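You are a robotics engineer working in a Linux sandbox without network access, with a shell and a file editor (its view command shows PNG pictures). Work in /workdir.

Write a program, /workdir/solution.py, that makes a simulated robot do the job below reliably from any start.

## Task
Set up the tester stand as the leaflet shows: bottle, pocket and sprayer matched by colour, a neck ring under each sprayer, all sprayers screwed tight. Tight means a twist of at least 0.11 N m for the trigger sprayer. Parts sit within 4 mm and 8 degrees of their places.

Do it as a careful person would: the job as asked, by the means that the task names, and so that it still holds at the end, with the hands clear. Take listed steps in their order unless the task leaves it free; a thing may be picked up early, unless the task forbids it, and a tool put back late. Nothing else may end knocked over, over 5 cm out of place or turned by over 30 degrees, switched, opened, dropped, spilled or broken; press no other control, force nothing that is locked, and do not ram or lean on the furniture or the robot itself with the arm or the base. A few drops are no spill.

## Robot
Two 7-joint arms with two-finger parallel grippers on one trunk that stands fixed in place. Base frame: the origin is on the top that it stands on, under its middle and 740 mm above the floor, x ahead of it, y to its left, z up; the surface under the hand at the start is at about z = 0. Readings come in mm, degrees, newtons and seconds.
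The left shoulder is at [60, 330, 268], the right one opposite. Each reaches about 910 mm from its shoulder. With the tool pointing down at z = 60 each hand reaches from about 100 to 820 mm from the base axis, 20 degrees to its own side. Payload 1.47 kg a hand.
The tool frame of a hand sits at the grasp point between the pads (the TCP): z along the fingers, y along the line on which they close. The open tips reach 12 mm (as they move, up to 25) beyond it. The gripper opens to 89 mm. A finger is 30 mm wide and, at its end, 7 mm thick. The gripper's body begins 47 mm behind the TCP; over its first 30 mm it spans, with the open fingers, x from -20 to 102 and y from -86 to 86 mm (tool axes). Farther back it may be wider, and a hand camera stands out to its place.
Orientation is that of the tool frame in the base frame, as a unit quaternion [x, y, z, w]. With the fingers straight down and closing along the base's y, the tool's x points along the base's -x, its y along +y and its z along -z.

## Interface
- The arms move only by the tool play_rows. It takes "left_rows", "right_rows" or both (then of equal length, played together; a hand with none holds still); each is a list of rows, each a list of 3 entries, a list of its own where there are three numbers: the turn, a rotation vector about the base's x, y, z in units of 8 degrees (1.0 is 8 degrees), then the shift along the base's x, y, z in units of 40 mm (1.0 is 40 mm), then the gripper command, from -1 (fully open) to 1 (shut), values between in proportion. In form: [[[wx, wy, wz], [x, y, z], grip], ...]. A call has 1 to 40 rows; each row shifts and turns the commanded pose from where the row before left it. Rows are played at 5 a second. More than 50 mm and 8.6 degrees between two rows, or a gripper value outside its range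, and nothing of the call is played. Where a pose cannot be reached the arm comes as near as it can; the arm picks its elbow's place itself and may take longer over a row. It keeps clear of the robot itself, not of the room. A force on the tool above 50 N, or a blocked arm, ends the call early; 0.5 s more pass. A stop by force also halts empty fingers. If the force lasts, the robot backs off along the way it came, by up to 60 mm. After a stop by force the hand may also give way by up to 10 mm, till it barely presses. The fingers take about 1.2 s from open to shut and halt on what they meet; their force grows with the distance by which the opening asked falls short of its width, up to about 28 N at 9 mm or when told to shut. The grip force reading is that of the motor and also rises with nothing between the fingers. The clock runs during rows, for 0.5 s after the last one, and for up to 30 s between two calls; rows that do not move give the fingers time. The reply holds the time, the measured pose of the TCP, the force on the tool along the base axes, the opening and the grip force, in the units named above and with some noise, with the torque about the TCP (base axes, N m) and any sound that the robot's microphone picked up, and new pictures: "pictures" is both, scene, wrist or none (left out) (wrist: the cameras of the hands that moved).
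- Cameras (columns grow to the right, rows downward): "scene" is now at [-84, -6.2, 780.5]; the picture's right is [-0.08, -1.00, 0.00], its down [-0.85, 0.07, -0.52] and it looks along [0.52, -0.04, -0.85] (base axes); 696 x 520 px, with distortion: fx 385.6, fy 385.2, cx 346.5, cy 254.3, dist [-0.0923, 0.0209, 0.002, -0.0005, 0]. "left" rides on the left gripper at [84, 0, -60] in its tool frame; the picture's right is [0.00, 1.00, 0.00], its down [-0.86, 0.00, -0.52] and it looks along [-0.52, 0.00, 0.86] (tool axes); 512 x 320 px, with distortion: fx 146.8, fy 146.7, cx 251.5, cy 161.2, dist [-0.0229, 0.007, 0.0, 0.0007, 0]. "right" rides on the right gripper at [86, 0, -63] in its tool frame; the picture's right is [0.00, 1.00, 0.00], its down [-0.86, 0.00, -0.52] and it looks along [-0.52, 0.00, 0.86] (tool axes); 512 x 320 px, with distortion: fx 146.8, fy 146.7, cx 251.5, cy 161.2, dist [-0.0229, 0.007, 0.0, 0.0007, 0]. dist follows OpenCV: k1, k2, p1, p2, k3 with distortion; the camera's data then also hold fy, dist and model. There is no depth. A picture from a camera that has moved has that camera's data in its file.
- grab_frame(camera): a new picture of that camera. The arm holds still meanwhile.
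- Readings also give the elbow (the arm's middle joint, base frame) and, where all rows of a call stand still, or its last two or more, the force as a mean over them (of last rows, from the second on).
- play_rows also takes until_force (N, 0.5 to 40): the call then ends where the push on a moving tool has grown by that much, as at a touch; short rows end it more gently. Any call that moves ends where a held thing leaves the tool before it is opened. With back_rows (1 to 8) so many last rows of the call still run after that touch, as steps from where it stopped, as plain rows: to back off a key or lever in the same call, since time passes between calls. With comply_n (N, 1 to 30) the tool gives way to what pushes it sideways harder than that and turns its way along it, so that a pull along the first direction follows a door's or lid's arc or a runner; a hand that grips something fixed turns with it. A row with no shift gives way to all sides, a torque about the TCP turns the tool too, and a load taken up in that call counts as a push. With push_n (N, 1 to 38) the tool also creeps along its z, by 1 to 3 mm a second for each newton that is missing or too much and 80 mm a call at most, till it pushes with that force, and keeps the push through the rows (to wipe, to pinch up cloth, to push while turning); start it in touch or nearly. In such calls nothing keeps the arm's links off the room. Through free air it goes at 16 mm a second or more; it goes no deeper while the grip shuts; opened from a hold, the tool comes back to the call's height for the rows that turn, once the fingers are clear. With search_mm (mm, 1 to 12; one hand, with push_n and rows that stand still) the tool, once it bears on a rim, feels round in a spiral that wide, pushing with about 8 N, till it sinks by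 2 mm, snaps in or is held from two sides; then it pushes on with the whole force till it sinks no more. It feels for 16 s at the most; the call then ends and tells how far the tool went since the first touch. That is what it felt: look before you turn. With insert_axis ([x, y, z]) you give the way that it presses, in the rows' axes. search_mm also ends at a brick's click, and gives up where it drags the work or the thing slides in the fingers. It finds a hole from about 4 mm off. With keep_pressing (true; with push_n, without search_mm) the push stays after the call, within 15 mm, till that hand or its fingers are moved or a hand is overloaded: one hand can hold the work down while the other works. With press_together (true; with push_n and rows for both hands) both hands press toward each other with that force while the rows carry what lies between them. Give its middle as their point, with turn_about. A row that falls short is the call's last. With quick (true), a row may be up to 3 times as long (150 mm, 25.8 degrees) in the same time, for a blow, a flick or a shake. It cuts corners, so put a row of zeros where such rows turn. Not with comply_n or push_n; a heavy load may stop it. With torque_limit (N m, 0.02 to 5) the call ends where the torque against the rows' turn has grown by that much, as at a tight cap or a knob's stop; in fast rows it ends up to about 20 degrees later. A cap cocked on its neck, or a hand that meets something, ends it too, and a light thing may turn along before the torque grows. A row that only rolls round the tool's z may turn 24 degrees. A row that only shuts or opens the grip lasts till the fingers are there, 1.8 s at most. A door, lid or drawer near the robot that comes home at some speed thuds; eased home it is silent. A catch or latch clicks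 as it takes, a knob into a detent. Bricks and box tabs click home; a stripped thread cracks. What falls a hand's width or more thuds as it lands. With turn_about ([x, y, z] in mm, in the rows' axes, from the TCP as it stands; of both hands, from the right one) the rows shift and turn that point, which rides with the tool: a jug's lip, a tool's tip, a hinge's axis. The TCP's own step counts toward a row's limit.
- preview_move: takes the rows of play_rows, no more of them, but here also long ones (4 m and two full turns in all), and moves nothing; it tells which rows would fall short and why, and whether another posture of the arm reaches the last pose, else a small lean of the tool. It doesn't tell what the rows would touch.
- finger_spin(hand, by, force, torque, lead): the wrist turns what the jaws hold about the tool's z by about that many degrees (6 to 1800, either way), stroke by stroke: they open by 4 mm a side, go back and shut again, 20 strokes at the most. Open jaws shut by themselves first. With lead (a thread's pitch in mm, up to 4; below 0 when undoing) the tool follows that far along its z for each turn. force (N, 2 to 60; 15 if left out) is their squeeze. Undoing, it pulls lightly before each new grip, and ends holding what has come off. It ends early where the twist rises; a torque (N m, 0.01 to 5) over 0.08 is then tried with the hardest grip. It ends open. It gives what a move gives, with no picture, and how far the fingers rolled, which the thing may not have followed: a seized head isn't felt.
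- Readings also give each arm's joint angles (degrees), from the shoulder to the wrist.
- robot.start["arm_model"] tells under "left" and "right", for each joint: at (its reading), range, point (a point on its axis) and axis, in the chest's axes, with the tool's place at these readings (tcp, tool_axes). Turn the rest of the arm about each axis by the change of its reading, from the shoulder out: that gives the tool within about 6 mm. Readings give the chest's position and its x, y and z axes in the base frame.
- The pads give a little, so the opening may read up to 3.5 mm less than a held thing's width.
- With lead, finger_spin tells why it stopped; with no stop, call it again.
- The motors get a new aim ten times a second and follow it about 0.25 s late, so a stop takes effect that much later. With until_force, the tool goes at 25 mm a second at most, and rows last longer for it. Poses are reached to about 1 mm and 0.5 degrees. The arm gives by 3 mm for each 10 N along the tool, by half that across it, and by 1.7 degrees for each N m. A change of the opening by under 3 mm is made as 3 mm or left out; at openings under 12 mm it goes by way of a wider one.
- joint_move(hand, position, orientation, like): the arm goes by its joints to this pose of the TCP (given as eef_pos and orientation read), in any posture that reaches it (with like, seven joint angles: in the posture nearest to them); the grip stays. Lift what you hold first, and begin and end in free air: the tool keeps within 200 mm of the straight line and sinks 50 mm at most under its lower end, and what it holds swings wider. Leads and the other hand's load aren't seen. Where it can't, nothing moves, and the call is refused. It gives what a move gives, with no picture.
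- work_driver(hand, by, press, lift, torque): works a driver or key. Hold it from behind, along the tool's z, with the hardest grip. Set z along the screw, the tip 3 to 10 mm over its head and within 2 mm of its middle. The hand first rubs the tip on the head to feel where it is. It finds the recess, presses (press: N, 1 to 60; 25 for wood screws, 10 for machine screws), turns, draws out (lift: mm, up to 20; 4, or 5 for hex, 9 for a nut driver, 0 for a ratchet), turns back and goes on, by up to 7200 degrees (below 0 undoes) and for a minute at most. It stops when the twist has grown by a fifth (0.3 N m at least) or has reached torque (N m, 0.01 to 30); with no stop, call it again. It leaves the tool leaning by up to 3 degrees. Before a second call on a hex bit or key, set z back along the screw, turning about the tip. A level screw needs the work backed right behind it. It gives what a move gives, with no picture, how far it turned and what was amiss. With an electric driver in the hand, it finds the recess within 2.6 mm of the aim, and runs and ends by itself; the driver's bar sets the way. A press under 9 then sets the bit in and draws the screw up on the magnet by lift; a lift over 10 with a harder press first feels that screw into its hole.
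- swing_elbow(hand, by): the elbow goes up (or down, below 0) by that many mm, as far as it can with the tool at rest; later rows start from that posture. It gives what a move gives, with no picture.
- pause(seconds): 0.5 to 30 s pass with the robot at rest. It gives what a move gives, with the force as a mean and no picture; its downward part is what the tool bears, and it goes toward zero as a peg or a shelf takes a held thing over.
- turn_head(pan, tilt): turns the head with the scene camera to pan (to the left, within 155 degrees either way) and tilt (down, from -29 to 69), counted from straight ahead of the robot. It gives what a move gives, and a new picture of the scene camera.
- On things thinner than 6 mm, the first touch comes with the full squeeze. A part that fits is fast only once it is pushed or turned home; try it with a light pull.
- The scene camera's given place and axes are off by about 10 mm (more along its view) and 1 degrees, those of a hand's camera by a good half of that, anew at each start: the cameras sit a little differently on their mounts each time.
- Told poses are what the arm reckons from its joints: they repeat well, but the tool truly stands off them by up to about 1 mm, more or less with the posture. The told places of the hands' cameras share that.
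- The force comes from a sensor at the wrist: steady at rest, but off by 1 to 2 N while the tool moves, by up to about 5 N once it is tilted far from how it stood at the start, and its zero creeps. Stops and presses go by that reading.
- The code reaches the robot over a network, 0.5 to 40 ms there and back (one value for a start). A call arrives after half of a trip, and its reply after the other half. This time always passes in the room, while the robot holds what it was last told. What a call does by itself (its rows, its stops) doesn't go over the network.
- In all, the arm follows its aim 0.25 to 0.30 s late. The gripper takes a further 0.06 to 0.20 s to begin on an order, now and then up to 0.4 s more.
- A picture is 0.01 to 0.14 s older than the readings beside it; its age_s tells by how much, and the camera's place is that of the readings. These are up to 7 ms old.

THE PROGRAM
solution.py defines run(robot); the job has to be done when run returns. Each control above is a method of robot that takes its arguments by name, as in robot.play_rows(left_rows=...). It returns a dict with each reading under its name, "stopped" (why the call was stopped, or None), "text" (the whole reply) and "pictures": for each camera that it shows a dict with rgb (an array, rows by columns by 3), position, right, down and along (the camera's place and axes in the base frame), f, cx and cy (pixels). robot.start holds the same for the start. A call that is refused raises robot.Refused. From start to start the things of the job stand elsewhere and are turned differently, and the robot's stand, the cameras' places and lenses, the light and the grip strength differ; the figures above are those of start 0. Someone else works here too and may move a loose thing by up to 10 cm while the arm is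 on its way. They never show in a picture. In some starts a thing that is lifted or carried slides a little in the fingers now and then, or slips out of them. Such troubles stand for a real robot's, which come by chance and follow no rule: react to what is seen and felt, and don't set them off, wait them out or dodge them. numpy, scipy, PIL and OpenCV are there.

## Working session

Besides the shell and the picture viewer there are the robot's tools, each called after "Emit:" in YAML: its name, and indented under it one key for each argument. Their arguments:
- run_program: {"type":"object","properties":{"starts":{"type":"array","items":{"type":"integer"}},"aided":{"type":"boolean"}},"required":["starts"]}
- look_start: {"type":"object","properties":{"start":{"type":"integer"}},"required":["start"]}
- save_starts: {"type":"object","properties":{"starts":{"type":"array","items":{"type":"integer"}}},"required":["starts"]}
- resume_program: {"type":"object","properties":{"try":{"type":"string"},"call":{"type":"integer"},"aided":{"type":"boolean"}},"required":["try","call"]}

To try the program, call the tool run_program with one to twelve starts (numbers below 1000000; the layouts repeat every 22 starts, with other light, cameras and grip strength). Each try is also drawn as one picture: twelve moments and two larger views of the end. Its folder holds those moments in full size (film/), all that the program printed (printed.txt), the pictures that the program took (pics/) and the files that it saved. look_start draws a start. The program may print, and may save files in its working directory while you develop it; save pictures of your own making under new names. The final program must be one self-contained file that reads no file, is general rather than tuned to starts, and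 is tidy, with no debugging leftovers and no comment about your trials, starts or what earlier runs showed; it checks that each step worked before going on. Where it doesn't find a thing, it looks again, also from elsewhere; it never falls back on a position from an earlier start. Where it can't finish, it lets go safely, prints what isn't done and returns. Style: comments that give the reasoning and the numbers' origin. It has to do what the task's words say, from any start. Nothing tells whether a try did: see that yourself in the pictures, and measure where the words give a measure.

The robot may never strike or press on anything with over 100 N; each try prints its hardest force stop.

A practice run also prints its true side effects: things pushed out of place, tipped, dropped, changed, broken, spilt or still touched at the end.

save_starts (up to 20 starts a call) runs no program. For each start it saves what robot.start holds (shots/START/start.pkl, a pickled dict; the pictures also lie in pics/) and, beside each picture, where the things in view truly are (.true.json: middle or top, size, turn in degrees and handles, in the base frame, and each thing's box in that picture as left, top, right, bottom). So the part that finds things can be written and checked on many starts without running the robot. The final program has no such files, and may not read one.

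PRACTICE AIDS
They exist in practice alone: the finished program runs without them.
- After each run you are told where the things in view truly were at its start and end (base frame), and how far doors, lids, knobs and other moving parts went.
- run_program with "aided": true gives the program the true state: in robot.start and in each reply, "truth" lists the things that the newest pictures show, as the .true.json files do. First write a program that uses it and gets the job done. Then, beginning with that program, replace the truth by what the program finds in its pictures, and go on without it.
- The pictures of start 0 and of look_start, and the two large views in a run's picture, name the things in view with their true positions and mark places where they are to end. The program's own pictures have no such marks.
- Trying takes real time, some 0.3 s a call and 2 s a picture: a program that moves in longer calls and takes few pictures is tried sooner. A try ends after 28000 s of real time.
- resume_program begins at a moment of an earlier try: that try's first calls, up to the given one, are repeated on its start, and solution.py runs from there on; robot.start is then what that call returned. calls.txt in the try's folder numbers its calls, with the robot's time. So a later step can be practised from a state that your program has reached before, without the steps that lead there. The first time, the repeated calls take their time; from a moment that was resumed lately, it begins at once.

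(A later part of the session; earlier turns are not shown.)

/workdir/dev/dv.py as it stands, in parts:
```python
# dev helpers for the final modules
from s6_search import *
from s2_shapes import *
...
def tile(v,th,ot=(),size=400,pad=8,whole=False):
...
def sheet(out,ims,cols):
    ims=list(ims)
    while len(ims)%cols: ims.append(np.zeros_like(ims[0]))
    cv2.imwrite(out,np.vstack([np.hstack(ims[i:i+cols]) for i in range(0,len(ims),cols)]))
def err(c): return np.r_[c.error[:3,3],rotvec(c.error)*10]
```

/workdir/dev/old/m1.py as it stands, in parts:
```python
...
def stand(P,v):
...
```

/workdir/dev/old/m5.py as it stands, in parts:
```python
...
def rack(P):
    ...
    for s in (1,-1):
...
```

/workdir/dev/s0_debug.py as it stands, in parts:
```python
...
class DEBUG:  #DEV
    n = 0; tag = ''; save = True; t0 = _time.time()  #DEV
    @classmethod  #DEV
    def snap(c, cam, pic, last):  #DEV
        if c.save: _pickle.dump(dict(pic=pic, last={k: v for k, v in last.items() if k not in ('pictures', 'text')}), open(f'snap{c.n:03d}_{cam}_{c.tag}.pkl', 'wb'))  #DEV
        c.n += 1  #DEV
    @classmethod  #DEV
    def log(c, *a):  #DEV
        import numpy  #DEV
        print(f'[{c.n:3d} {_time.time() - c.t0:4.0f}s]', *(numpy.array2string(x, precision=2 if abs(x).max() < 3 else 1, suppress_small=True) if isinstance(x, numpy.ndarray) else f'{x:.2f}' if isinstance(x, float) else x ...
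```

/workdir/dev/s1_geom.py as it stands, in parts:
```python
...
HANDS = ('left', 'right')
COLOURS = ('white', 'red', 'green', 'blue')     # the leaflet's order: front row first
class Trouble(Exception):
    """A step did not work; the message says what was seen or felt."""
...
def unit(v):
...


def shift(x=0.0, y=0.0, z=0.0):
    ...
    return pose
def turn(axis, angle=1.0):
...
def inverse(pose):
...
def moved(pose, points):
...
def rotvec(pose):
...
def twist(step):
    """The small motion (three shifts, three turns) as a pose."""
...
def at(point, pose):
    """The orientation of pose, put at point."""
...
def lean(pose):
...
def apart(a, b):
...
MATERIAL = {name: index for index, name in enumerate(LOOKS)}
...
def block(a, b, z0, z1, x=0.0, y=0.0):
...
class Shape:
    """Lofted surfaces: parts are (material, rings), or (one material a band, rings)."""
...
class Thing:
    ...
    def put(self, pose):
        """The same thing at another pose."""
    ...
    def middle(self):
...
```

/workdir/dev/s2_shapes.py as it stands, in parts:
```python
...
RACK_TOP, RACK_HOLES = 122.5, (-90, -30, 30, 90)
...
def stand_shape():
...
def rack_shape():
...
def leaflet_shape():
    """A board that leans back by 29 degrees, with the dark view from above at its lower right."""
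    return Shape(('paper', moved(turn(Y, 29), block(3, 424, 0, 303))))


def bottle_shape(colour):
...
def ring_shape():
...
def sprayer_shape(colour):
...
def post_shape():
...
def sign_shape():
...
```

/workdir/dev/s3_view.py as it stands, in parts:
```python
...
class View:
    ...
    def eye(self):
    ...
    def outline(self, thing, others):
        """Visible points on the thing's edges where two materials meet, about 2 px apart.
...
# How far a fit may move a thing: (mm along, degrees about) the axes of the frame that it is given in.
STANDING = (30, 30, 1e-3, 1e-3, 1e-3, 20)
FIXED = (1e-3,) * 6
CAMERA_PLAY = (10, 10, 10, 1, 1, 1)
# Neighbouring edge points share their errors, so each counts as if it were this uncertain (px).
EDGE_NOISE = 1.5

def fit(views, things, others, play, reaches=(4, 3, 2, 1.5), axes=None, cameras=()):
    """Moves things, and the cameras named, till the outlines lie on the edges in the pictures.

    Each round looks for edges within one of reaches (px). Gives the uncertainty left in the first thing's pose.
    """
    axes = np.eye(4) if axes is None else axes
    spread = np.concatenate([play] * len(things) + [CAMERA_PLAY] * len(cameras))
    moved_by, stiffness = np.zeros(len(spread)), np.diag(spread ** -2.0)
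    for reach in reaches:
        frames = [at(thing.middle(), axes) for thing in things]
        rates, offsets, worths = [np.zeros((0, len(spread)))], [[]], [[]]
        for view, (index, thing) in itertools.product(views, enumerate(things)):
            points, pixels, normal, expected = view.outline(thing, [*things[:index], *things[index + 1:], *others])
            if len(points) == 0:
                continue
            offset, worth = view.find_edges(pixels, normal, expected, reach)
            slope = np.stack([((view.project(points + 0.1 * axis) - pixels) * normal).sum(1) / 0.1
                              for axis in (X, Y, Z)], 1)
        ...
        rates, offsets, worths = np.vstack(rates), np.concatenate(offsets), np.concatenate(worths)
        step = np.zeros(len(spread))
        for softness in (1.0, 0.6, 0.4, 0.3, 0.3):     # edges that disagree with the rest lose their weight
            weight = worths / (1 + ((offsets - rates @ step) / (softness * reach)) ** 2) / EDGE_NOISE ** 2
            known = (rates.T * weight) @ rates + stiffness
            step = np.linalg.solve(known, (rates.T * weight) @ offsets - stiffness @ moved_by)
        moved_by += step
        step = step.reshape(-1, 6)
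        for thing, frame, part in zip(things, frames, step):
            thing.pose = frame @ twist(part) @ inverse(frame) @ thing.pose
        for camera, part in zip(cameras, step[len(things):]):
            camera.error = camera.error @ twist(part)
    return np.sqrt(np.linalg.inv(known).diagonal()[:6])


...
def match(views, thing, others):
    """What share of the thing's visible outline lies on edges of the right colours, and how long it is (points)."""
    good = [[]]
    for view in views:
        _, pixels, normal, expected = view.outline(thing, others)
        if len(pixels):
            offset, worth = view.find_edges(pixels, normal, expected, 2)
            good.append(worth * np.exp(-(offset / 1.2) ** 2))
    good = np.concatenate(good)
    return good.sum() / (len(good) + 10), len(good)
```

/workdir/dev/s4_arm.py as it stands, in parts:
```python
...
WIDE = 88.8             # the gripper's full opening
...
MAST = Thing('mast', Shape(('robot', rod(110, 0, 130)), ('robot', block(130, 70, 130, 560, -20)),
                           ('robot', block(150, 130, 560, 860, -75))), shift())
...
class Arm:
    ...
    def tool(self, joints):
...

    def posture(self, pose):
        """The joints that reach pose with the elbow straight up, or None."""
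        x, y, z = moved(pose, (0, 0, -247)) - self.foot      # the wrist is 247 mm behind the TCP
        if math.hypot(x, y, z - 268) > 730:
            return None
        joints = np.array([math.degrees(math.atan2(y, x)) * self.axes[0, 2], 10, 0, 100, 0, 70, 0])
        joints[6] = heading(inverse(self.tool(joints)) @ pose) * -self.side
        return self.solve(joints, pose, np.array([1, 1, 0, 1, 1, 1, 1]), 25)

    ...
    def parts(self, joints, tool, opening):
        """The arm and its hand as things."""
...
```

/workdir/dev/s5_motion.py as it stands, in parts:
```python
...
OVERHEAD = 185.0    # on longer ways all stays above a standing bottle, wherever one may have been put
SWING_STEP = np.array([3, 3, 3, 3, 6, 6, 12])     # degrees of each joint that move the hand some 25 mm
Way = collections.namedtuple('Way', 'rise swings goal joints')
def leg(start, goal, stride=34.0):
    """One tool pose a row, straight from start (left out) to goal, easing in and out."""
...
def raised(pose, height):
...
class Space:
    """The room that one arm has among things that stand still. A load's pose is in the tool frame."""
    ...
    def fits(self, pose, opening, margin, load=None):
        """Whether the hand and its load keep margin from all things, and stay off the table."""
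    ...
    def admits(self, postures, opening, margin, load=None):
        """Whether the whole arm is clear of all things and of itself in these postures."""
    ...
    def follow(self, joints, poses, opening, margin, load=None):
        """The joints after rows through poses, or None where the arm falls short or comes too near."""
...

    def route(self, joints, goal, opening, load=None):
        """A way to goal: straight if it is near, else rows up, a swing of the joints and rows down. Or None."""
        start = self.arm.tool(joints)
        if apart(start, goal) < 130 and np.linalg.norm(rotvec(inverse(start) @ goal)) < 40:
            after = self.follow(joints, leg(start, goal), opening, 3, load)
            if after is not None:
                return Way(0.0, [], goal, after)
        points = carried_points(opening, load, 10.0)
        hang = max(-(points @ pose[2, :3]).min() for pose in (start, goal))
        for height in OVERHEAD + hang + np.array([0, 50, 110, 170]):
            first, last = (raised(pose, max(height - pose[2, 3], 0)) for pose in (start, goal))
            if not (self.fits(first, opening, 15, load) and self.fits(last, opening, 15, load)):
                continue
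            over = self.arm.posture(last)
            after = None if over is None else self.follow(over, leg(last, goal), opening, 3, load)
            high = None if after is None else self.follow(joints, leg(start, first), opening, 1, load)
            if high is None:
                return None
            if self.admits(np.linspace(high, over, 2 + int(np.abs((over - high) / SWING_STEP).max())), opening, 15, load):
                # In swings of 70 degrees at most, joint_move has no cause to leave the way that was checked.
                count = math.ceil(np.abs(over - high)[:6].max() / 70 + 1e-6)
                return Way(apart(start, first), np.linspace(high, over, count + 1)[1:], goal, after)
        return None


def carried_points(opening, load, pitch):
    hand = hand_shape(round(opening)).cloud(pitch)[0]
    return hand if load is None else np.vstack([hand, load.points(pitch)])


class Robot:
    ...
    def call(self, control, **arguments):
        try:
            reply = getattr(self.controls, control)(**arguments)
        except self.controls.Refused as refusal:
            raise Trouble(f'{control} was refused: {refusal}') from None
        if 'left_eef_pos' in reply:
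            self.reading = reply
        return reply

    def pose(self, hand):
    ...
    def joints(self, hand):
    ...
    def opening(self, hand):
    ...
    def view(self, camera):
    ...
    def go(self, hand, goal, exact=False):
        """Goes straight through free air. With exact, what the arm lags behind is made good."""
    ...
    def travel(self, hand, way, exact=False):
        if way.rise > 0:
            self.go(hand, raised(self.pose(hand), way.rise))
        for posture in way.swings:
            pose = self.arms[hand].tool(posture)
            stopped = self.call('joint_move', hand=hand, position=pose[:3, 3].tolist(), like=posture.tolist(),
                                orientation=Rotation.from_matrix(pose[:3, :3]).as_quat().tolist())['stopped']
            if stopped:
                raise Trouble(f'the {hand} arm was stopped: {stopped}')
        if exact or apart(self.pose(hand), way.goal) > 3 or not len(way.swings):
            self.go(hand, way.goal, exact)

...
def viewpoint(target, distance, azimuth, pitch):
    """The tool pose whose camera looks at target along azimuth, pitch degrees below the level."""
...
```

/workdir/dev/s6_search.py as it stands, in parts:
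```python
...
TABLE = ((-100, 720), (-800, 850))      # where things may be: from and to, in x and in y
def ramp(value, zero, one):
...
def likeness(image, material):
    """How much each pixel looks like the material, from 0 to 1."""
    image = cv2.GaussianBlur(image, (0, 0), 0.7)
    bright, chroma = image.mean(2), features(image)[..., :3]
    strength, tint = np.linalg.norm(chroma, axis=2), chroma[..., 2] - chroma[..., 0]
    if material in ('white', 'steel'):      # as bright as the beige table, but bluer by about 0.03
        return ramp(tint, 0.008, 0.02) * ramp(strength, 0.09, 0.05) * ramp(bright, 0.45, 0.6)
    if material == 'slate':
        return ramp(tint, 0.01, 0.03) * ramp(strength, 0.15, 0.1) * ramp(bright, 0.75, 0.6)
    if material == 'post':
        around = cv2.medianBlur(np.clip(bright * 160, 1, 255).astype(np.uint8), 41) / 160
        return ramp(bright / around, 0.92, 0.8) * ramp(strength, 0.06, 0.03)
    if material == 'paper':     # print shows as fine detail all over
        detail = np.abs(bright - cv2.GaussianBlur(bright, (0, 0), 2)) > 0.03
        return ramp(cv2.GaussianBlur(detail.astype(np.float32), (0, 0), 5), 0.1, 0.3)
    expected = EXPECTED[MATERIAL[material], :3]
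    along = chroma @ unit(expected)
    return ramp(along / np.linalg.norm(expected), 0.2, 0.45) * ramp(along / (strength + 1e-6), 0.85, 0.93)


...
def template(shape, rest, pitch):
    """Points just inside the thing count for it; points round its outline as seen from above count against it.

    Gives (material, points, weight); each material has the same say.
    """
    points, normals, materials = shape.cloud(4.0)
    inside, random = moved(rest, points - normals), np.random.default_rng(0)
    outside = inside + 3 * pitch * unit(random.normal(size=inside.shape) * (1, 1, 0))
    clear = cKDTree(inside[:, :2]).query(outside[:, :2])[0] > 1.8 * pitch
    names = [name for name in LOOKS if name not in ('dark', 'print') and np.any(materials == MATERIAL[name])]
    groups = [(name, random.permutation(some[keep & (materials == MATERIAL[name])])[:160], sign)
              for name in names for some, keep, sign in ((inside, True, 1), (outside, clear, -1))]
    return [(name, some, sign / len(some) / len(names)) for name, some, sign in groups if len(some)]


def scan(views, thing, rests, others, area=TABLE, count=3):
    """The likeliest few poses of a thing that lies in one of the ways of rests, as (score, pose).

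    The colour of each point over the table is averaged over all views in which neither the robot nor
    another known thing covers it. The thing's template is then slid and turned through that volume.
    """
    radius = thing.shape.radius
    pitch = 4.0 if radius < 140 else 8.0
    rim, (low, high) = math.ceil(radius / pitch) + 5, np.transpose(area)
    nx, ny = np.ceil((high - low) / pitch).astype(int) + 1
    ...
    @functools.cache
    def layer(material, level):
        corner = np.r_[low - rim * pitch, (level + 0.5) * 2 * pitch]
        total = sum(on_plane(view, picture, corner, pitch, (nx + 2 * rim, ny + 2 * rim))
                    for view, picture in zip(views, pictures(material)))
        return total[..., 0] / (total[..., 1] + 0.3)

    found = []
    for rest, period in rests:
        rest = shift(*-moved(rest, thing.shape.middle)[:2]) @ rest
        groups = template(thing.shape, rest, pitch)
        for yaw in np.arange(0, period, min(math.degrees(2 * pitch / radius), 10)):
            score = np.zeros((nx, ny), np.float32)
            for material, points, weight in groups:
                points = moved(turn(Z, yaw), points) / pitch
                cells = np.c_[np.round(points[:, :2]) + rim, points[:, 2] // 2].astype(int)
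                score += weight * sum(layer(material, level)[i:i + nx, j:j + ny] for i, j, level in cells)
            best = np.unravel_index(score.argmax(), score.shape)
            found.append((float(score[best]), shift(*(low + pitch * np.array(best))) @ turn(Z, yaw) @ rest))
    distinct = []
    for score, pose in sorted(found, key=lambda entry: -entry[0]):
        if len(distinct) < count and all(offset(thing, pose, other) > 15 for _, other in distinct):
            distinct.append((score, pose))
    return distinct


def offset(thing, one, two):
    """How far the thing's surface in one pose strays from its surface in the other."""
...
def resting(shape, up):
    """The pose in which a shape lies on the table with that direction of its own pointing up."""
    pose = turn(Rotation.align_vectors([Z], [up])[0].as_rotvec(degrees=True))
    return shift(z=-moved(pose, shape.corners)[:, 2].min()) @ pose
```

```bash
cd /workdir/dev; python - <<'E'
s=open('s2_shapes.py').read()
s=s.replace("return Shape(('paper', moved(turn(Y, 29), block(3, 424, 0, 303))))","""return Shape(('paper', moved(turn(Y, 29), block(3, 420, 0, 303))),
                 ('dark', moved(turn(Y, 29), block(4, 91, 26, 106, 0, -151))))""")
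open('s2_shapes.py','w').write(s)
s=open('s6_search.py').read()
s=s.replace("""    if material == 'post':
""","""    if material == 'dark':
        return ramp(bright, 0.6, 0.4)
    if material == 'post':
""").replace("if name not in ('dark', 'print') and np.any(materials == MATERIAL[name])]","if name != 'print' and np.mean(materials == MATERIAL[name]) > 0.035]")
s=s.replace("each material has the same say.","each material that covers more than a speck has the same say.")
s=s.replace("as (score, pose).","best first.").replace("""    for score, pose in sorted(found, key=lambda entry: -entry[0]):
        if len(distinct) < count and all(offset(thing, pose, other) > 15 for _, other in distinct):
            distinct.append((score, pose))
""","""    for _, pose in sorted(found, key=lambda entry: -entry[0]):
        if len(distinct) < count and all(offset(thing, pose, other) > 10 for other in distinct):
            distinct.append(pose)
""").replace("area=TABLE, count=3","area, count=5")
s=s.replace("""    for rest, period in rests:
        rest = shift(*-moved(rest, thing.shape.middle)[:2]) @ rest
""","""    for up, period in rests:
        rest = resting(thing.shape, up)
""").replace('''    """The pose in which a shape lies on the table with that direction of its own pointing up."""
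    pose = turn(Rotation.align_vectors([Z], [up])[0].as_rotvec(degrees=True))
    return shift(z=-moved(pose, shape.corners)[:, 2].min()) @ pose''','''    """The pose in which a shape lies on the table, over the origin, with that direction of its own up."""
    pose = turn(Rotation.align_vectors([Z], [up])[0].as_rotvec(degrees=True))
    return shift(*-moved(pose, shape.middle)[:2], -moved(pose, shape.corners)[:, 2].min()) @ pose''')
open('s6_search.py','w').write(s)
s=open('s3_view.py').read()
s=s.replace("""    axes = np.eye(4) if axes is None else axes
""","").replace("frames = [at(thing.middle(), axes) for thing in things]","frames = [shift(*thing.middle()) if frame is None else frame for thing in things]").replace("axes=None, cameras","frame=None, cameras").replace("for thing, frame, part in zip(things, frames, step):\n            thing.pose = frame @ twist(part) @ inverse(frame) @ thing.pose","for thing, axes, part in zip(things, frames, step):\n            thing.pose = axes @ twist(part) @ inverse(axes) @ thing.pose")
s=s.replace("""    Each round looks for edges within one of reaches (px). Gives the uncertainty left in the first thing's pose.
""","""    The play is counted in frame, or else about each thing's middle. Each round looks for edges within
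    one of reaches (px).
""").replace("    return np.sqrt(np.linalg.inv(known).diagonal()[:6])\n","")
s=s.replace("""STANDING = (30, 30, 1e-3, 1e-3, 1e-3, 20)
FIXED = (1e-3,) * 6
""","""STANDING = (30, 30, 1e-3, 1e-3, 1e-3, 20)
LYING = (30, 30, 1.5, 3, 3, 20)
FIXED = (1e-3,) * 6
""")
open('s3_view.py','w').write(s)
s=open('s5_motion.py').read()
a=s.index("    def route(self"); b=s.index("def carried_points")
s=s[:a]+'''    def route(self, joints, goal, opening, load=None):
        """A way to goal: straight if it is near, else rows up, a swing of the joints and rows down. Or None."""
        arm, start = self.arm, self.arm.tool(joints)
        if apart(start, goal) < 130 and np.linalg.norm(rotvec(inverse(start) @ goal)) < 40:
            after = self.follow(joints, leg(start, goal), opening, 3, load)
            if after is not None:
                return Way(np.eye(4), [], goal, after)
        if arm.posture(goal) is None or not self.fits(goal, opening, 3, load):
            return None
        points = carried_points(opening, load, 10.0)
        hang = max(-(points @ pose[2, :3]).min() for pose in (start, goal))
        for height in OVERHEAD + hang + np.array([0, 40, 80, 120, 170]):
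            first, last = (pose if pose[2, 3] >= height else arm.drawn_in(raised(pose, height - pose[2, 3]))
                           for pose in (start, goal))
            over = arm.posture(last)
            if over is None or not (self.fits(first, opening, 15, load) and self.fits(last, opening, 15, load)):
                continue
            after = self.follow(over, leg(last, goal), opening, 3, load)
            high = None if after is None else self.follow(joints, leg(start, first), opening, 1, load)
            if high is None:
                return None
            if self.admits(np.linspace(high, over, 2 + int(np.abs((over - high) / SWING_STEP).max())), opening, 15, load):
                # In swings of 70 degrees at most, joint_move has no cause to leave the way that was checked.
                count = math.ceil(np.abs(over - high)[:6].max() / 70 + 1e-6)
                return Way(first @ inverse(start), np.linspace(high, over, count + 1)[1:], goal, after)
        return None


'''+s[b:]
s=s.replace("""        if way.rise > 0:
            self.go(hand, raised(self.pose(hand), way.rise))
""","""        if way.rise[2, 3] > 1:
            self.go(hand, way.rise @ self.pose(hand))
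""")
open('s5_motion.py','w').write(s)
s=open('s4_arm.py').read()
s=s.replace('''    def posture(self, pose):
        """The joints that reach pose with the elbow straight up, or None."""
        x, y, z = moved(pose, (0, 0, -247)) - self.foot      # the wrist is 247 mm behind the TCP
        if math.hypot(x, y, z - 268) > 730:
            return None
''','''    def to_wrist(self, pose):
        """From the shoulder, 268 mm up, to the wrist, 247 mm behind the TCP."""
        return moved(pose, (0, 0, -247)) - self.foot - 268 * Z

    def drawn_in(self, pose):
        """The pose shifted level toward the shoulder, as far as is needed to reach it with ease."""
        x, y, z = self.to_wrist(pose)
        excess = math.hypot(x, y) - math.sqrt(max(700 ** 2 - z ** 2, 0))
        return shift(*unit((-x, -y, 0)) * max(excess, 0)) @ pose

    def posture(self, pose):
        """The joints that reach pose with the elbow straight up, or None."""
        x, y, z = self.to_wrist(pose)
        if math.hypot(x, y, z) > 730:
            return None
''')
open('s4_arm.py','w').write(s)
E
cat > s7_bench.py <<'E'
from s6_search import *  #DEV

# ---------------------------------------------------------------- what the robot knows of the table

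# How each kind can lie: which direction of its own is up, and after how much yaw it looks the same again.
USUAL_RESTS = {'stand': [(Z, 360)], 'leaflet': [(Z, 360)], 'rack': [(Z, 180)], 'bottle': [(Z, 180)],
               'ring': [(Z, 1)], 'sprayer': [((0, 1, -0.04), 360), ((0, -1, -0.04), 360)],
               'post': [(X, 180)], 'sign': [(Z, 180)]}
FALLEN_RESTS = {'bottle': [(X, 360), (Y, 360)], 'ring': [(-Z, 1), ((1, 0, -0.17), 360)],
                'sign': [((1, 0, -0.16), 360)]}
# A thing that is there has over half of its outline on edges; a wrong guess has up to about 0.4.
THERE, GONE = 0.45, 0.3
# High views for the left hand, mirrored for the right: the spot from the stand's middle, azimuth and pitch.
SURVEY = (((0, 330), -90, 80), ((-40, 200), 180, 80), ((-20, 330), 90, 75), ((0, 0), 90, 70), ((0, 0), -90, 70))


def other(hand):
    return HANDS[1 - HANDS.index(hand)]


def play_of(thing):
    return STANDING if lean(thing.pose) < 1 or thing.kind == 'post' else LYING


def around(point, reach):
    return tuple((max(low, middle - reach), min(high, middle + reach)) for middle, (low, high) in zip(point, TABLE))


class Bench:
    """The things as last seen, the looking that finds them and the moves that keep clear of them."""

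    def __init__(self, robot):
        self.robot = robot
        self.stand, self.rack = Thing('stand', stand_shape()), Thing('rack', rack_shape())
        self.leaflet = Thing('leaflet', leaflet_shape())
        self.bottles = {colour: Thing('bottle', bottle_shape(colour), colour=colour) for colour in COLOURS}
        self.sprayers = {colour: Thing('sprayer', sprayer_shape(colour), colour=colour) for colour in COLOURS}
        self.rings = [Thing('ring', ring_shape()) for _ in COLOURS]
        self.post, self.sign = Thing('post', post_shape()), Thing('sign', sign_shape())
        # In the order of the search: what is found is masked, so the large and the coloured come first.
        self.things = [self.stand, self.leaflet, self.rack, *reversed(self.bottles.values()), *self.rings,
                       self.post, *reversed(self.sprayers.values()), self.sign]
        self.fixed = {self.stand, self.rack, self.leaflet}      # with what has been put in its place
        self.grips = {}         # for each hand that holds something: the thing and its pose in the tool frame
        self.last_seen = {}

    def known(self, *without):
        for hand, (thing, grip) in self.grips.items():
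            thing.pose = self.robot.pose(hand) @ grip
        return [thing for thing in self.things if thing.pose is not None and thing not in without]

    def forget(self, thing):
        self.last_seen[thing], thing.pose = thing.middle(), None
        self.fixed.discard(thing)

    def hands_for(self, point):
        return sorted(HANDS, key=lambda hand: np.linalg.norm(self.robot.arms[hand].foot - point))

    # ------------------------------------------------------------ moving

    def load(self, hand):
        return self.grips[hand][0].put(self.grips[hand][1]) if hand in self.grips else None

    def parked_parts(self, hand):
        arm = self.robot.arms[hand]
        return [MAST, *arm.parts(arm.parked, arm.tool(arm.parked), WIDE)]

    def space(self, hand, *without, arm_parts=None):
        """The room for a hand. The other arm counts as parked unless it holds something."""
        if arm_parts is None:
            arm_parts = self.robot.parts(other(hand)) if other(hand) in self.grips else self.parked_parts(other(hand))
        return Space(self.robot.arms[hand], self.known(*without, *self.grips.get(hand, ())[:1]) + arm_parts)

    def route(self, hand, goal, space=None):
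        space = space or self.space(hand)
        return space.route(self.robot.joints(hand), goal, self.robot.opening(hand), self.load(hand))

    def park(self, hand):
        arm = self.robot.arms[hand]
        if apart(self.robot.pose(hand), arm.tool(arm.parked)) > 20:
            way = self.route(hand, arm.tool(arm.parked), self.space(hand, arm_parts=self.robot.parts(other(hand))))
            if way is None:
                raise Trouble(f'the {hand} arm has no free way aside')
            self.robot.travel(hand, way)

    def travel(self, hand, way, exact=False):
        if way is None:
            raise Trouble(f'the {hand} hand has no free way to where it is needed')
        if other(hand) not in self.grips:
            self.park(other(hand))
        self.robot.travel(hand, way, exact)

    def view_from(self, hand, spot, distance, azimuth, pitch, floor=OVERHEAD):
        """A picture from about there, with all of the hand above floor; None if the arm cannot get there."""
        space, inward = self.space(hand), unit((self.robot.arms[hand].foot - spot) * (1, 1, 0))
        for nearer, swung in ((0, 0), (0, 25), (0, -25), (70, 0), (-70, 0), (140, 0), (140, 30), (140, -30)):
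            pose = viewpoint(spot + nearer * inward, distance, azimuth + swung, pitch)
            pose = raised(pose, max(floor - moved(pose, carried_points(WIDE, None, 10.0))[:, 2].min(), 0))
            way = self.route(hand, pose, space)
            if way:
                self.travel(hand, way)
                return [self.robot.view(hand)]
        return []

    # ------------------------------------------------------------ finding

    def settle(self, thing, pose, views):
        """The thing fitted from pose on to the six views that show most of it, and how well it matches."""
        guess, others = thing.put(pose), self.known(thing)
        views = sorted(views, key=lambda view: -len(view.outline(guess, others)[0]))[:6]
        fit(views, [guess], others, play_of(guess), (5, 4, 3, 2, 1.5))
        # Two things cannot be in one place.
        shared = np.mean(Space(None, others + [MAST]).tree.query(guess.points(), distance_upper_bound=2)[0] < 2)
        return guess.pose, match(views, guess, others)[0] * (shared < 0.15)

    def find(self, thing, views, area=TABLE, fallen=False):
        """Searches the views for a thing; tells whether it was found."""
        rests = USUAL_RESTS[thing.kind] + FALLEN_RESTS.get(thing.kind, []) * fallen
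        guesses = scan(views, thing, rests, self.known(thing), area)
        if thing.kind == 'sprayer' and self.rack.pose is not None:
            guesses += [self.rack.pose @ shift(0, y, RACK_TOP) @ turn(Z, yaw) for y in RACK_HOLES for yaw in (0, 180)]
        results = [self.settle(thing, guess, views) for guess in guesses]
        pose, quality = max(results, key=lambda result: result[1])
        DEBUG.log('find', thing.name, thing.put(pose).middle(), f'lean {lean(pose):.0f}', np.array([q for _, q in results]), DEBUG.off(self.robot, thing.put(pose)))  #DEV
        thing.pose = pose if quality > THERE else None
        return thing.pose is not None

    def calibrate(self, views, reaches):
        """The stand has sharp edges and a known size, so views of it from several sides tell the cameras' errors."""
        cameras = list({view.camera: None for view in views})
        fit(views, [self.stand], self.known(self.stand), STANDING, reaches, cameras=cameras)

    def survey(self):
        """Looks the table over from above, corrects the cameras and finds what it can."""
        robot = self.robot
        for hand in HANDS:      # over the leaflet, 265 mm tall, which has not been found yet
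            robot.asked[hand] = WIDE
            robot.go(hand, raised(robot.pose(hand), max(380 - robot.pose(hand)[2, 3], 0)))
        for hand in HANDS:
            self.park(hand)
        scene = robot.view('scene')
        rough = scan([scene], self.stand, USUAL_RESTS['stand'], [], TABLE, 1)[0]
        views = [view for hand in HANDS for (x, y), azimuth, pitch in SURVEY for view in self.view_from(
            hand, rough[:3, 3] + (x, y * robot.arms[hand].side, 0), 430, azimuth * robot.arms[hand].side, pitch, 320)]
        self.interpret(scene, views, rough)

    def interpret(self, scene, views, rough):
        self.stand.pose = scan(views, self.stand, USUAL_RESTS['stand'], [], TABLE, 1)[0]
        self.calibrate(views, (10, 8, 6, 4, 3, 2, 1.5))
        if match(views, self.stand, [])[0] < THERE:
            raise Trouble('the stand was not found')
        # The head camera saw the stand at rough; it is turned and shifted so as to see it where it is.
        scene.camera.error = inverse(scene.told) @ self.stand.pose @ inverse(rough) @ scene.told
        fit([scene], [self.stand], [], FIXED, (8, 6, 4, 3, 2, 1.5), cameras=[scene.camera])
        views = views + [scene] * (match([scene], self.stand, [])[0] > THERE)
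        for thing in self.things[1:]:
            self.find(thing, views)
        return views
E
python - <<'E'
s=open('/workdir/dev/s0_debug.py').read()
s+='''    @classmethod  #DEV
    def off(c, robot, thing):  #DEV
        import numpy  #DEV
        t = [numpy.array(t['centre']) for t in c.truth if thing.kind in t['name']]  #DEV
        return '' if not t else 'off ' + numpy.array2string(min((thing.middle() - p for p in t), key=numpy.linalg.norm), precision=1, suppress_small=True)  #DEV
'''
s=s.replace("n = 0;","truth = []; n = 0;")
open('/workdir/dev/s0_debug.py','w').write(s)
s=open('/workdir/dev/s5_motion.py').read()
s=s.replace("            self.reading = reply\n","            self.reading = reply\n        DEBUG.truth = reply.get('truth', DEBUG.truth)  #DEV\n")
open('/workdir/dev/s5_motion.py','w').write(s)
E
sed -i 's/from s6_search import \*/from s7_bench import */' dv.py
cat > t5.py <<'E'
from dv import *
import sys,os
for st in map(int,sys.argv[1:]):
    t=time.time(); r,V=load(f'012_start{st}'); W=[v for v in V if v.tag=='survey']
    DEBUG.truth=[t for v in V for t in v.l.get('truth',[])]
    DEBUG.log=lambda *a: print(st,*[np.round(x,2 if abs(x).max()<3 else 0).tolist() if isinstance(x,np.ndarray) else x for x in a])
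    b=Bench(r); rough=scan(V[:1],b.stand,USUAL_RESTS['stand'],[],TABLE,1)[0]
    b.interpret(V[0],W,rough); print(st,rough[:3,3],b.stand.pose[:3,3],err(r.cameras['scene']),match(V[:1],b.stand,[]),'time',time.time()-t)
    k=b.known(); sheet(f'/tmp/s{st}.png',[tile(v,k,size=512,whole=True) for v in W[:3]+[v for v in W if v.cam=='right'][:3]],3)
    pickle.dump(([x.pose for x in b.things],{k:c.error for k,c in r.cameras.items()}),open(f'/tmp/bench{st}.pkl','wb'))
E
export OMP_NUM_THREADS=1; (python t5.py 0 2 4 6 > /tmp/o1 2>&1 & python t5.py 9 11 12 15 > /tmp/o2 2>&1; wait); cat /tmp/o1 /tmp/o2 | grep -v "ring"
```

```text
Traceback (most recent call last):
  File "/workdir/dev/t5.py", line 8, in <module>
    b.interpret(V[0],W,rough); print(st,rough[:3,3],b.stand.pose[:3,3],err(r.cameras['scene']),match(V[:1],b.stand,[]),'time',time.time()-t)
    ~~~~~~~~~~~^^^^^^^^^^^^^^
  File "/workdir/dev/s7_bench.py", line 155, in interpret
    views = views + [scene] * (match([scene], self.stand, [])[0] > THERE)
                    ~~~~~~~~^~~~~~~~~~~~~~~~~~~~~~~~~~~~~~~~~~~~~~~~~~~~~
TypeError: can't multiply sequence by non-int of type 'numpy.bool'
Traceback (most recent call last):
  File "/workdir/dev/t5.py", line 8, in <module>
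    b.interpret(V[0],W,rough); print(st,rough[:3,3],b.stand.pose[:3,3],err(r.cameras['scene']),match(V[:1],b.stand,[]),'time',time.time()-t)
    ~~~~~~~~~~~^^^^^^^^^^^^^^
  File "/workdir/dev/s7_bench.py", line 155, in interpret
    views = views + [scene] * (match([scene], self.stand, [])[0] > THERE)
                    ~~~~~~~~^~~~~~~~~~~~~~~~~~~~~~~~~~~~~~~~~~~~~~~~~~~~~
TypeError: can't multiply sequence by non-int of type 'numpy.bool'
```

```bash
cd /workdir/dev; sed -i 's/return good.sum() \/ (len(good) + 10), len(good)/return float(good.sum()) \/ (len(good) + 10), len(good)/' s3_view.py
export OMP_NUM_THREADS=1; (python t5.py 0 2 4 6 > /tmp/o1 2>&1 & python t5.py 9 11 12 15 > /tmp/o2 2>&1; wait); cat /tmp/o1 /tmp/o2 | grep -v "ring" | sed 's/\.0,/,/g;s/\.0\]/]/g;s/find //;s/, /,/g;s/0\.\([0-9]\)/.\1/g'
```

```text
0 leaflet [625,410,133] lean 0 [.17,.15,.2,.18,.35] off [-42.6   3.3   .2]
0 rack [431,-349,61] lean 0 [.31,.63,.31,.52,.14] 
0 blue bottle [363,150,80] lean 0 [.68,.55,.52,.53,.54] off [ .7  0.  -.2]
0 green bottle [382,351,80] lean 0 [.65,.65,.65,.47,.5] off [ .6  1.1 -.3]
0 red bottle [449,241,80] lean 0 [.64,.64,.64,.52,.46] off [ .6  1.3 -.2]
0 white bottle [228,249,80] lean 0 [.66,.38,.67,.67,.59] off [-.1  .7 -.2]
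0 post [260,-16,8] lean 90 [.71,.71,.28,.44,.24] off [ 1.8 -.1  0. ]
0 blue sprayer [533,-331,18] lean 93 [.82,.73,.34,.21,.44,.28,.17,.13,.11,.39,.19,.07,.08] off [1.6 .4 .3]
0 green sprayer [413,-190,17] lean 90 [.86,.85,.86,.86,.75,.29,.17,.12,.09,.36,.19,.08,.08] off [.5 1.6 .4]
0 red sprayer [422,-439,95] lean 0 [.17,.14,.23,.17,.14,.8,.46,.12,.08,.32,.13,.08,.09] off [-0.   .7 -.5]
0 white sprayer [423,-320,96] lean 0 [.19,.21,.13,.15,.18,0,0,.22,.18,.77,.46,.19,.2] off [ .7  .3 -.5]
0 sign [506,361,44] lean 0 [.84,.84,.23,.32,.7] off [ 1.2  1.4 -.5]
0 [404. -40.   0.] [401.1 -49.5   0. ] [9.3 4.6 8.  4.4 1.1 .2] (.8560089985100772,442) time 4.89274597167969
2 leaflet [558,422,133] lean 0 [.15,.14,.23,.12,.18] off [-108.8  -19.3    .2]
2 rack [429,-251,61] lean 0 [.67,.31,.28,.68,.15] 
2 blue bottle [338,251,80] lean 0 [.67,.67,.66,.66,.49] off [-.7  1.  -.2]
2 green bottle [360,453,80] lean 0 [.68,.68,.32,.68,.54] off [ 0.   .8 -.2]
2 red bottle [514,250,80] lean 0 [.64,.65,.65,.56,.43] off [ .9  .9 -.2]
2 white bottle [237,330,80] lean 0 [.76,.76,.76,.76,.58] off [-1.2  1.7 -.2]
2 post [240,25,8] lean 90 [.73,.54,.33,.33,.24] off [-.2  .3 -0. ]
2 blue sprayer [321,-293,19] lean 95 [.76,.76,.76,.76,.3,.18,.12,.11,.07,.37,.16,.09,.06] off [-1.8  .1  .9]
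2 green sprayer [410,-122,18] lean 92 [.82,.83,.81,.82,.68,.18,.11,.12,.07,.32,.15,.09,.07] off [-.5 -1.7 -.1]
2 red sprayer [426,-435,16] lean 92 [.78,.76,.62,.76,.77,.2,.15,.14,.08,.27,.15,.1,.07] off [-.9 -1.6  .5]
2 white sprayer [420,-220,95] lean 0 [.27,.25,.26,.22,.22,.25,.18,.23,.15,.73,.47,.19,.14] off [-1.7 -.4 -.5]
2 sign [142,103,44] lean 0 [.23,.14,.91,.16,.15] off [-.8  .5 -.5]
2 [404.  40.   0.] [399.6  5.4   0. ] [-8.  1.4 -.7  2.7 -1.3  .4] (.8436228750555861,413) time 38.10065722465515
4 leaflet [580,640,133] lean 0 [.16,.2,.14,.14,.2] off [-54.  -37.2   .2]
4 rack [430,-50,61] lean 0 [.53,.3,.29,.29,.41] 
4 blue bottle [312,523,80] lean 0 [.69,.69,.69,.69,.44] off [-0.  -1.1 -.2]
4 green bottle [365,616,80] lean 0 [.63,.63,.62,.41,.38] off [ .1 -.4 -.2]
4 red bottle [401,441,80] lean 0 [.7,.7,.5,.54,.53] off [-.7  .3 -.3]
4 white bottle [251,655,80] lean 0 [.77,.77,.59,.64,.52] off [-.5 -1.  -.2]
4 post [255,268,8] lean 90 [.82,.82,.68,.47,0] off [ .1 -.8 -0. ]
4 blue sprayer [422,-81,96] lean 0 [.08,.2,.2,.17,.17,.12,.08,.64,.42,.29,.18,.33,.14] off [-.4 -.9 -.5]
4 green sprayer [421,40,96] lean 0 [.07,.08,.19,.18,.1,.09,.06,0,0,.26,.17,.75,.45] off [-1.  -.1 -.5]
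4 red sprayer [445,-291,15] lean 93 [.82,.82,.32,.28,.33,.12,.07,0,0,.24,.12,0,0] off [ 1.6 -2.  -3. ]
4 white sprayer [422,-21,96] lean 0 [.51,.19,.19,.26,.23,.15,.16,0,0,.76,.56,0,0] off [-.5 -.8 -.5]
4 sign [155,551,44] lean 0 [.32,.33,.9,.19,.2] off [ 0.  -.8 -.5]
4 [420. 264.   0.] [399.9 249.5   0. ] [ 3.4 2.3 -4.6 -.6  .9  2.2] (.8552684096452323,490) time 33.32233190536499
6 leaflet [538,436,133] lean 0 [.14,.14,.14,.26,.14] off [   1.1 -114.5    .2]
6 rack [379,-200,61] lean 0 [.41,.28,.26,.23,.17] 
6 blue bottle [275,283,80] lean 0 [.65,.65,.41,.49,.65] off [-.5  .7 -.3]
6 green bottle [266,561,80] lean 0 [.45,.61,.46,.61,.58] off [ .7  .5 -.3]
6 red bottle [375,337,80] lean 0 [.51,.6,.57,.43,.36] off [-.4  1.2 -.2]
6 white bottle [368,447,80] lean 0 [.63,.63,.62,.58,.33] off [-1.2  1.  -.2]
6 post [167,114,8] lean 90 [.77,.77,.61,.6,.17] off [-.4  .4 -0. ]
6 blue sprayer [-49,-361,17] lean 92 [.06,.17,.11,.06,.13] off [-352.7   -3.7   -.6]
6 green sprayer [-49,-360,18] lean 92 [.06,.17,.11,.07,.15] off [-352.5   -3.5   -.5]
6 red sprayer [302,-358,17] lean 94 [.67,.68,.56,.26,.68] off [-1.6 -.6 -.9]
6 white sprayer [6,-381,17] lean 93 [.23,.3,.21,.18,.26] off [-297.8  -23.9   -.7]
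6 sign [182,432,45] lean 0 [.16,.77,.18,.75,.27] off [-1.4  2.  -.5]
6 [340. 112.   0.] [349.2 10.2  -0. ] [12.4 -5.1 14.2  2.5  2.6 -1.4] (.8630847297813286,409) time 31.88212537765503
9 leaflet [615,574,133] lean 0 [.19,.42,.22,.27,.11] off [-35.6   2.3   .2]
9 rack [426,-51,61] lean 0 [.35,.35,.26,.27,.24] 
9 blue bottle [180,411,80] lean 0 [.37,.37,.56,.56,.44] off [-1.7 -.5 -.3]
9 green bottle [374,663,80] lean 0 [.56,.38,.56,.43,.41] off [-1.2 -1.  -.3]
9 red bottle [371,462,80] lean 0 [.62,.62,.61,.46,.61] off [ .2  .1 -.3]
9 white bottle [268,472,80] lean 0 [.33,.61,.61,.31,.45] off [-.3  .3 -.2]
9 post [267,269,8] lean 90 [.47,.48,.29,.54,.29] off [-.8 -.4 -0. ]
9 blue sprayer [508,-73,17] lean 93 [.5,.46,.5,.31,.38] off [ .9 -.8 -.8]
9 green sprayer [-24,274,18] lean 91 [.2,.11,.27,.15,.21] off [-446.4  234.1  -77.8]
9 red sprayer [-25,273,18] lean 91 [.18,.27,.19,.24,.26] off [-446.6  233.2  -77.8]
9 white sprayer [400,-63,17] lean 95 [.18,.17,.16,.18,.16] off [-22.  -43.1 -79.1]
9 sign [152,573,45] lean 0 [.78,.78,.78,.78,.29] off [-.3 -.2 -.5]
9 [388. 256.   0.] [399.4 249.4   0. ] [ 8.1  2.  -6.   5.2  1.7  4.6] (.8816713674214757,611) time 35.85004496574402
11 leaflet [446,364,133] lean 0 [.26,.39,.18,.13,.31] off [-36.3   6.5   .2]
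11 rack [329,-400,61] lean 0 [.67,.67,.24,.66,.19] 
11 blue bottle [208,52,80] lean 0 [.61,.62,.6,.6,.38] off [-.5 -.6 -.2]
11 green bottle [251,314,80] lean 0 [.72,.68,.69,.67,.65] off [-1.   .4 -.2]
11 red bottle [314,91,80] lean 0 [.64,.64,.64,.45,.46] off [-.4 -.3 -.2]
11 white bottle [159,219,80] lean 0 [.7,.56,.6,.71,.35] off [-1.4  .2 -.2]
11 post [104,-116,8] lean 90 [.76,.75,.61,.27,.39] off [.2 .2 0. ]
11 blue sprayer [320,-430,95] lean 0 [.11,.13,.18,.12,.17,.1,.05,.13,.16,.38,.72,.1,.08] off [-1.9  0.  -.5]
11 green sprayer [414,-279,17] lean 91 [.83,.18,.19,.22,.23,.11,.07,.13,.15,0,0,.08,.05] off [-1.  -.2  1.9]
11 red sprayer [408,-554,17] lean 93 [.76,.75,.72,.63,.8,.08,.05,.11,.11,0,0,.1,.14] off [-.7 -.5 -1.1]
11 white sprayer [435,-364,18] lean 92 [.82,.81,.32,.33,.81,.22,.19,.24,.25,0,0,.18,.21] off [-.4 -0.   .2]
11 sign [80,159,44] lean 0 [.89,.24,.21,.18,.18] off [-.1  .1 -.5]
11 [292. -88.   0.] [ 299.1 -10.1   -0. ] [1.1 -4.7  2.3  3.1  3.8  5. ] (.8263667695734094,324) time 37.12980341911316
12 leaflet [644,611,133] lean 0 [.17,.2,.16,.23,.23] off [-3.4 -51.3   .2]
12 rack [424,-50,61] lean 0 [.32,.36,.28,.29,.24] 
12 blue bottle [191,358,80] lean 0 [.48,.74,.74,.73,.35] off [-1.3 -1.4 -.2]
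12 green bottle [448,721,80] lean 0 [.68,.55,.68,.48,.61] off [-1.9  1.2 -.2]
12 red bottle [479,455,80] lean 0 [.64,.64,.63,.64,.5] off [-.6  1.6 -.2]
12 white bottle [262,477,80] lean 0 [.62,.25,.69,.76,.49] off [-.6  .3 -.2]
12 post [249,170,8] lean 90 [.77,.73,.35,.54,.25] off [-.3  .4 -0. ]
12 blue sprayer [-23,276,18] lean 93 [.2,.15,.29,.07,.29] off [-445.4  236.1  -77.8]
12 green sprayer [-22,272,18] lean 93 [.18,.15,.27,.07,.3] off [-443.8  232.   -77.7]
12 red sprayer [-23,274,18] lean 93 [.15,.13,.27,.08,.28] off [-444.5  234.   -77.9]
12 white sprayer [-38,-300,17] lean 95 [.2,.26,.22,.23,.29] off [-464.5 -116.9   -1.3]
12 sign [106,651,45] lean 0 [.34,.34,.8,.24,.81] off [-1.4  .4 -.5]
12 [388. 256.   0.] [399.5 25.8  -0. ] [ 5.   .4 -5.9  2.5  1.9  6.5] (.8612948657644666,594) time 29.843373775482178
15 leaflet [621,170,133] lean 0 [.22,.2,.19,.22,.21] off [  -9.1 -146.9    .2]
15 rack [380,-400,61] lean 0 [.67,.66,.29,.69,.31] 
15 blue bottle [330,101,80] lean 0 [.7,.48,.7,.57,.46] off [-.6  1.1 -.2]
15 green bottle [404,336,80] lean 0 [.7,.7,.69,.62,.62] off [-.6  2.6 -.3]
15 red bottle [475,131,80] lean 0 [.63,.63,.62,.45,.6] off [-.3  .8 -.2]
15 white bottle [312,262,80] lean 0 [.77,.62,.77,.59,.42] off [-.4  1.3 -.2]
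15 post [165,-103,8] lean 90 [.79,.54,.56,.7,.42] off [.7 .4 0. ]
15 blue sprayer [371,-430,96] lean 0 [.41,.16,.38,.38,.29,.14,.13,.81,.47,.13,.12,.12,.12] off [-1.3  .2 -.5]
15 green sprayer [465,-201,18] lean 94 [.85,.85,.85,.85,.42,.13,.13,0,0,.13,.14,.12,.11] off [ .8  .9 -.1]
15 red sprayer [499,-524,17] lean 92 [.29,.31,.3,.31,.27,.14,.14,0,0,.12,.12,.13,.12] off [ 95.5 -53.   -.5]
15 white sprayer [454,-386,18] lean 94 [.86,.52,.87,.41,.4,.21,.2,0,0,.24,.22,.25,.24] off [ .1  .3 -.2]
15 sign [107,124,44] lean 0 [.92,.25,.22,.23,.23] off [ .3  .2 -.5]
15 [348. -96.   0.] [35.1 -99.1  -0. ] [ .7  .5  6.8  3.1  1.7 -7.1] (.8012327295365287,359) time 37.54704666137695
```

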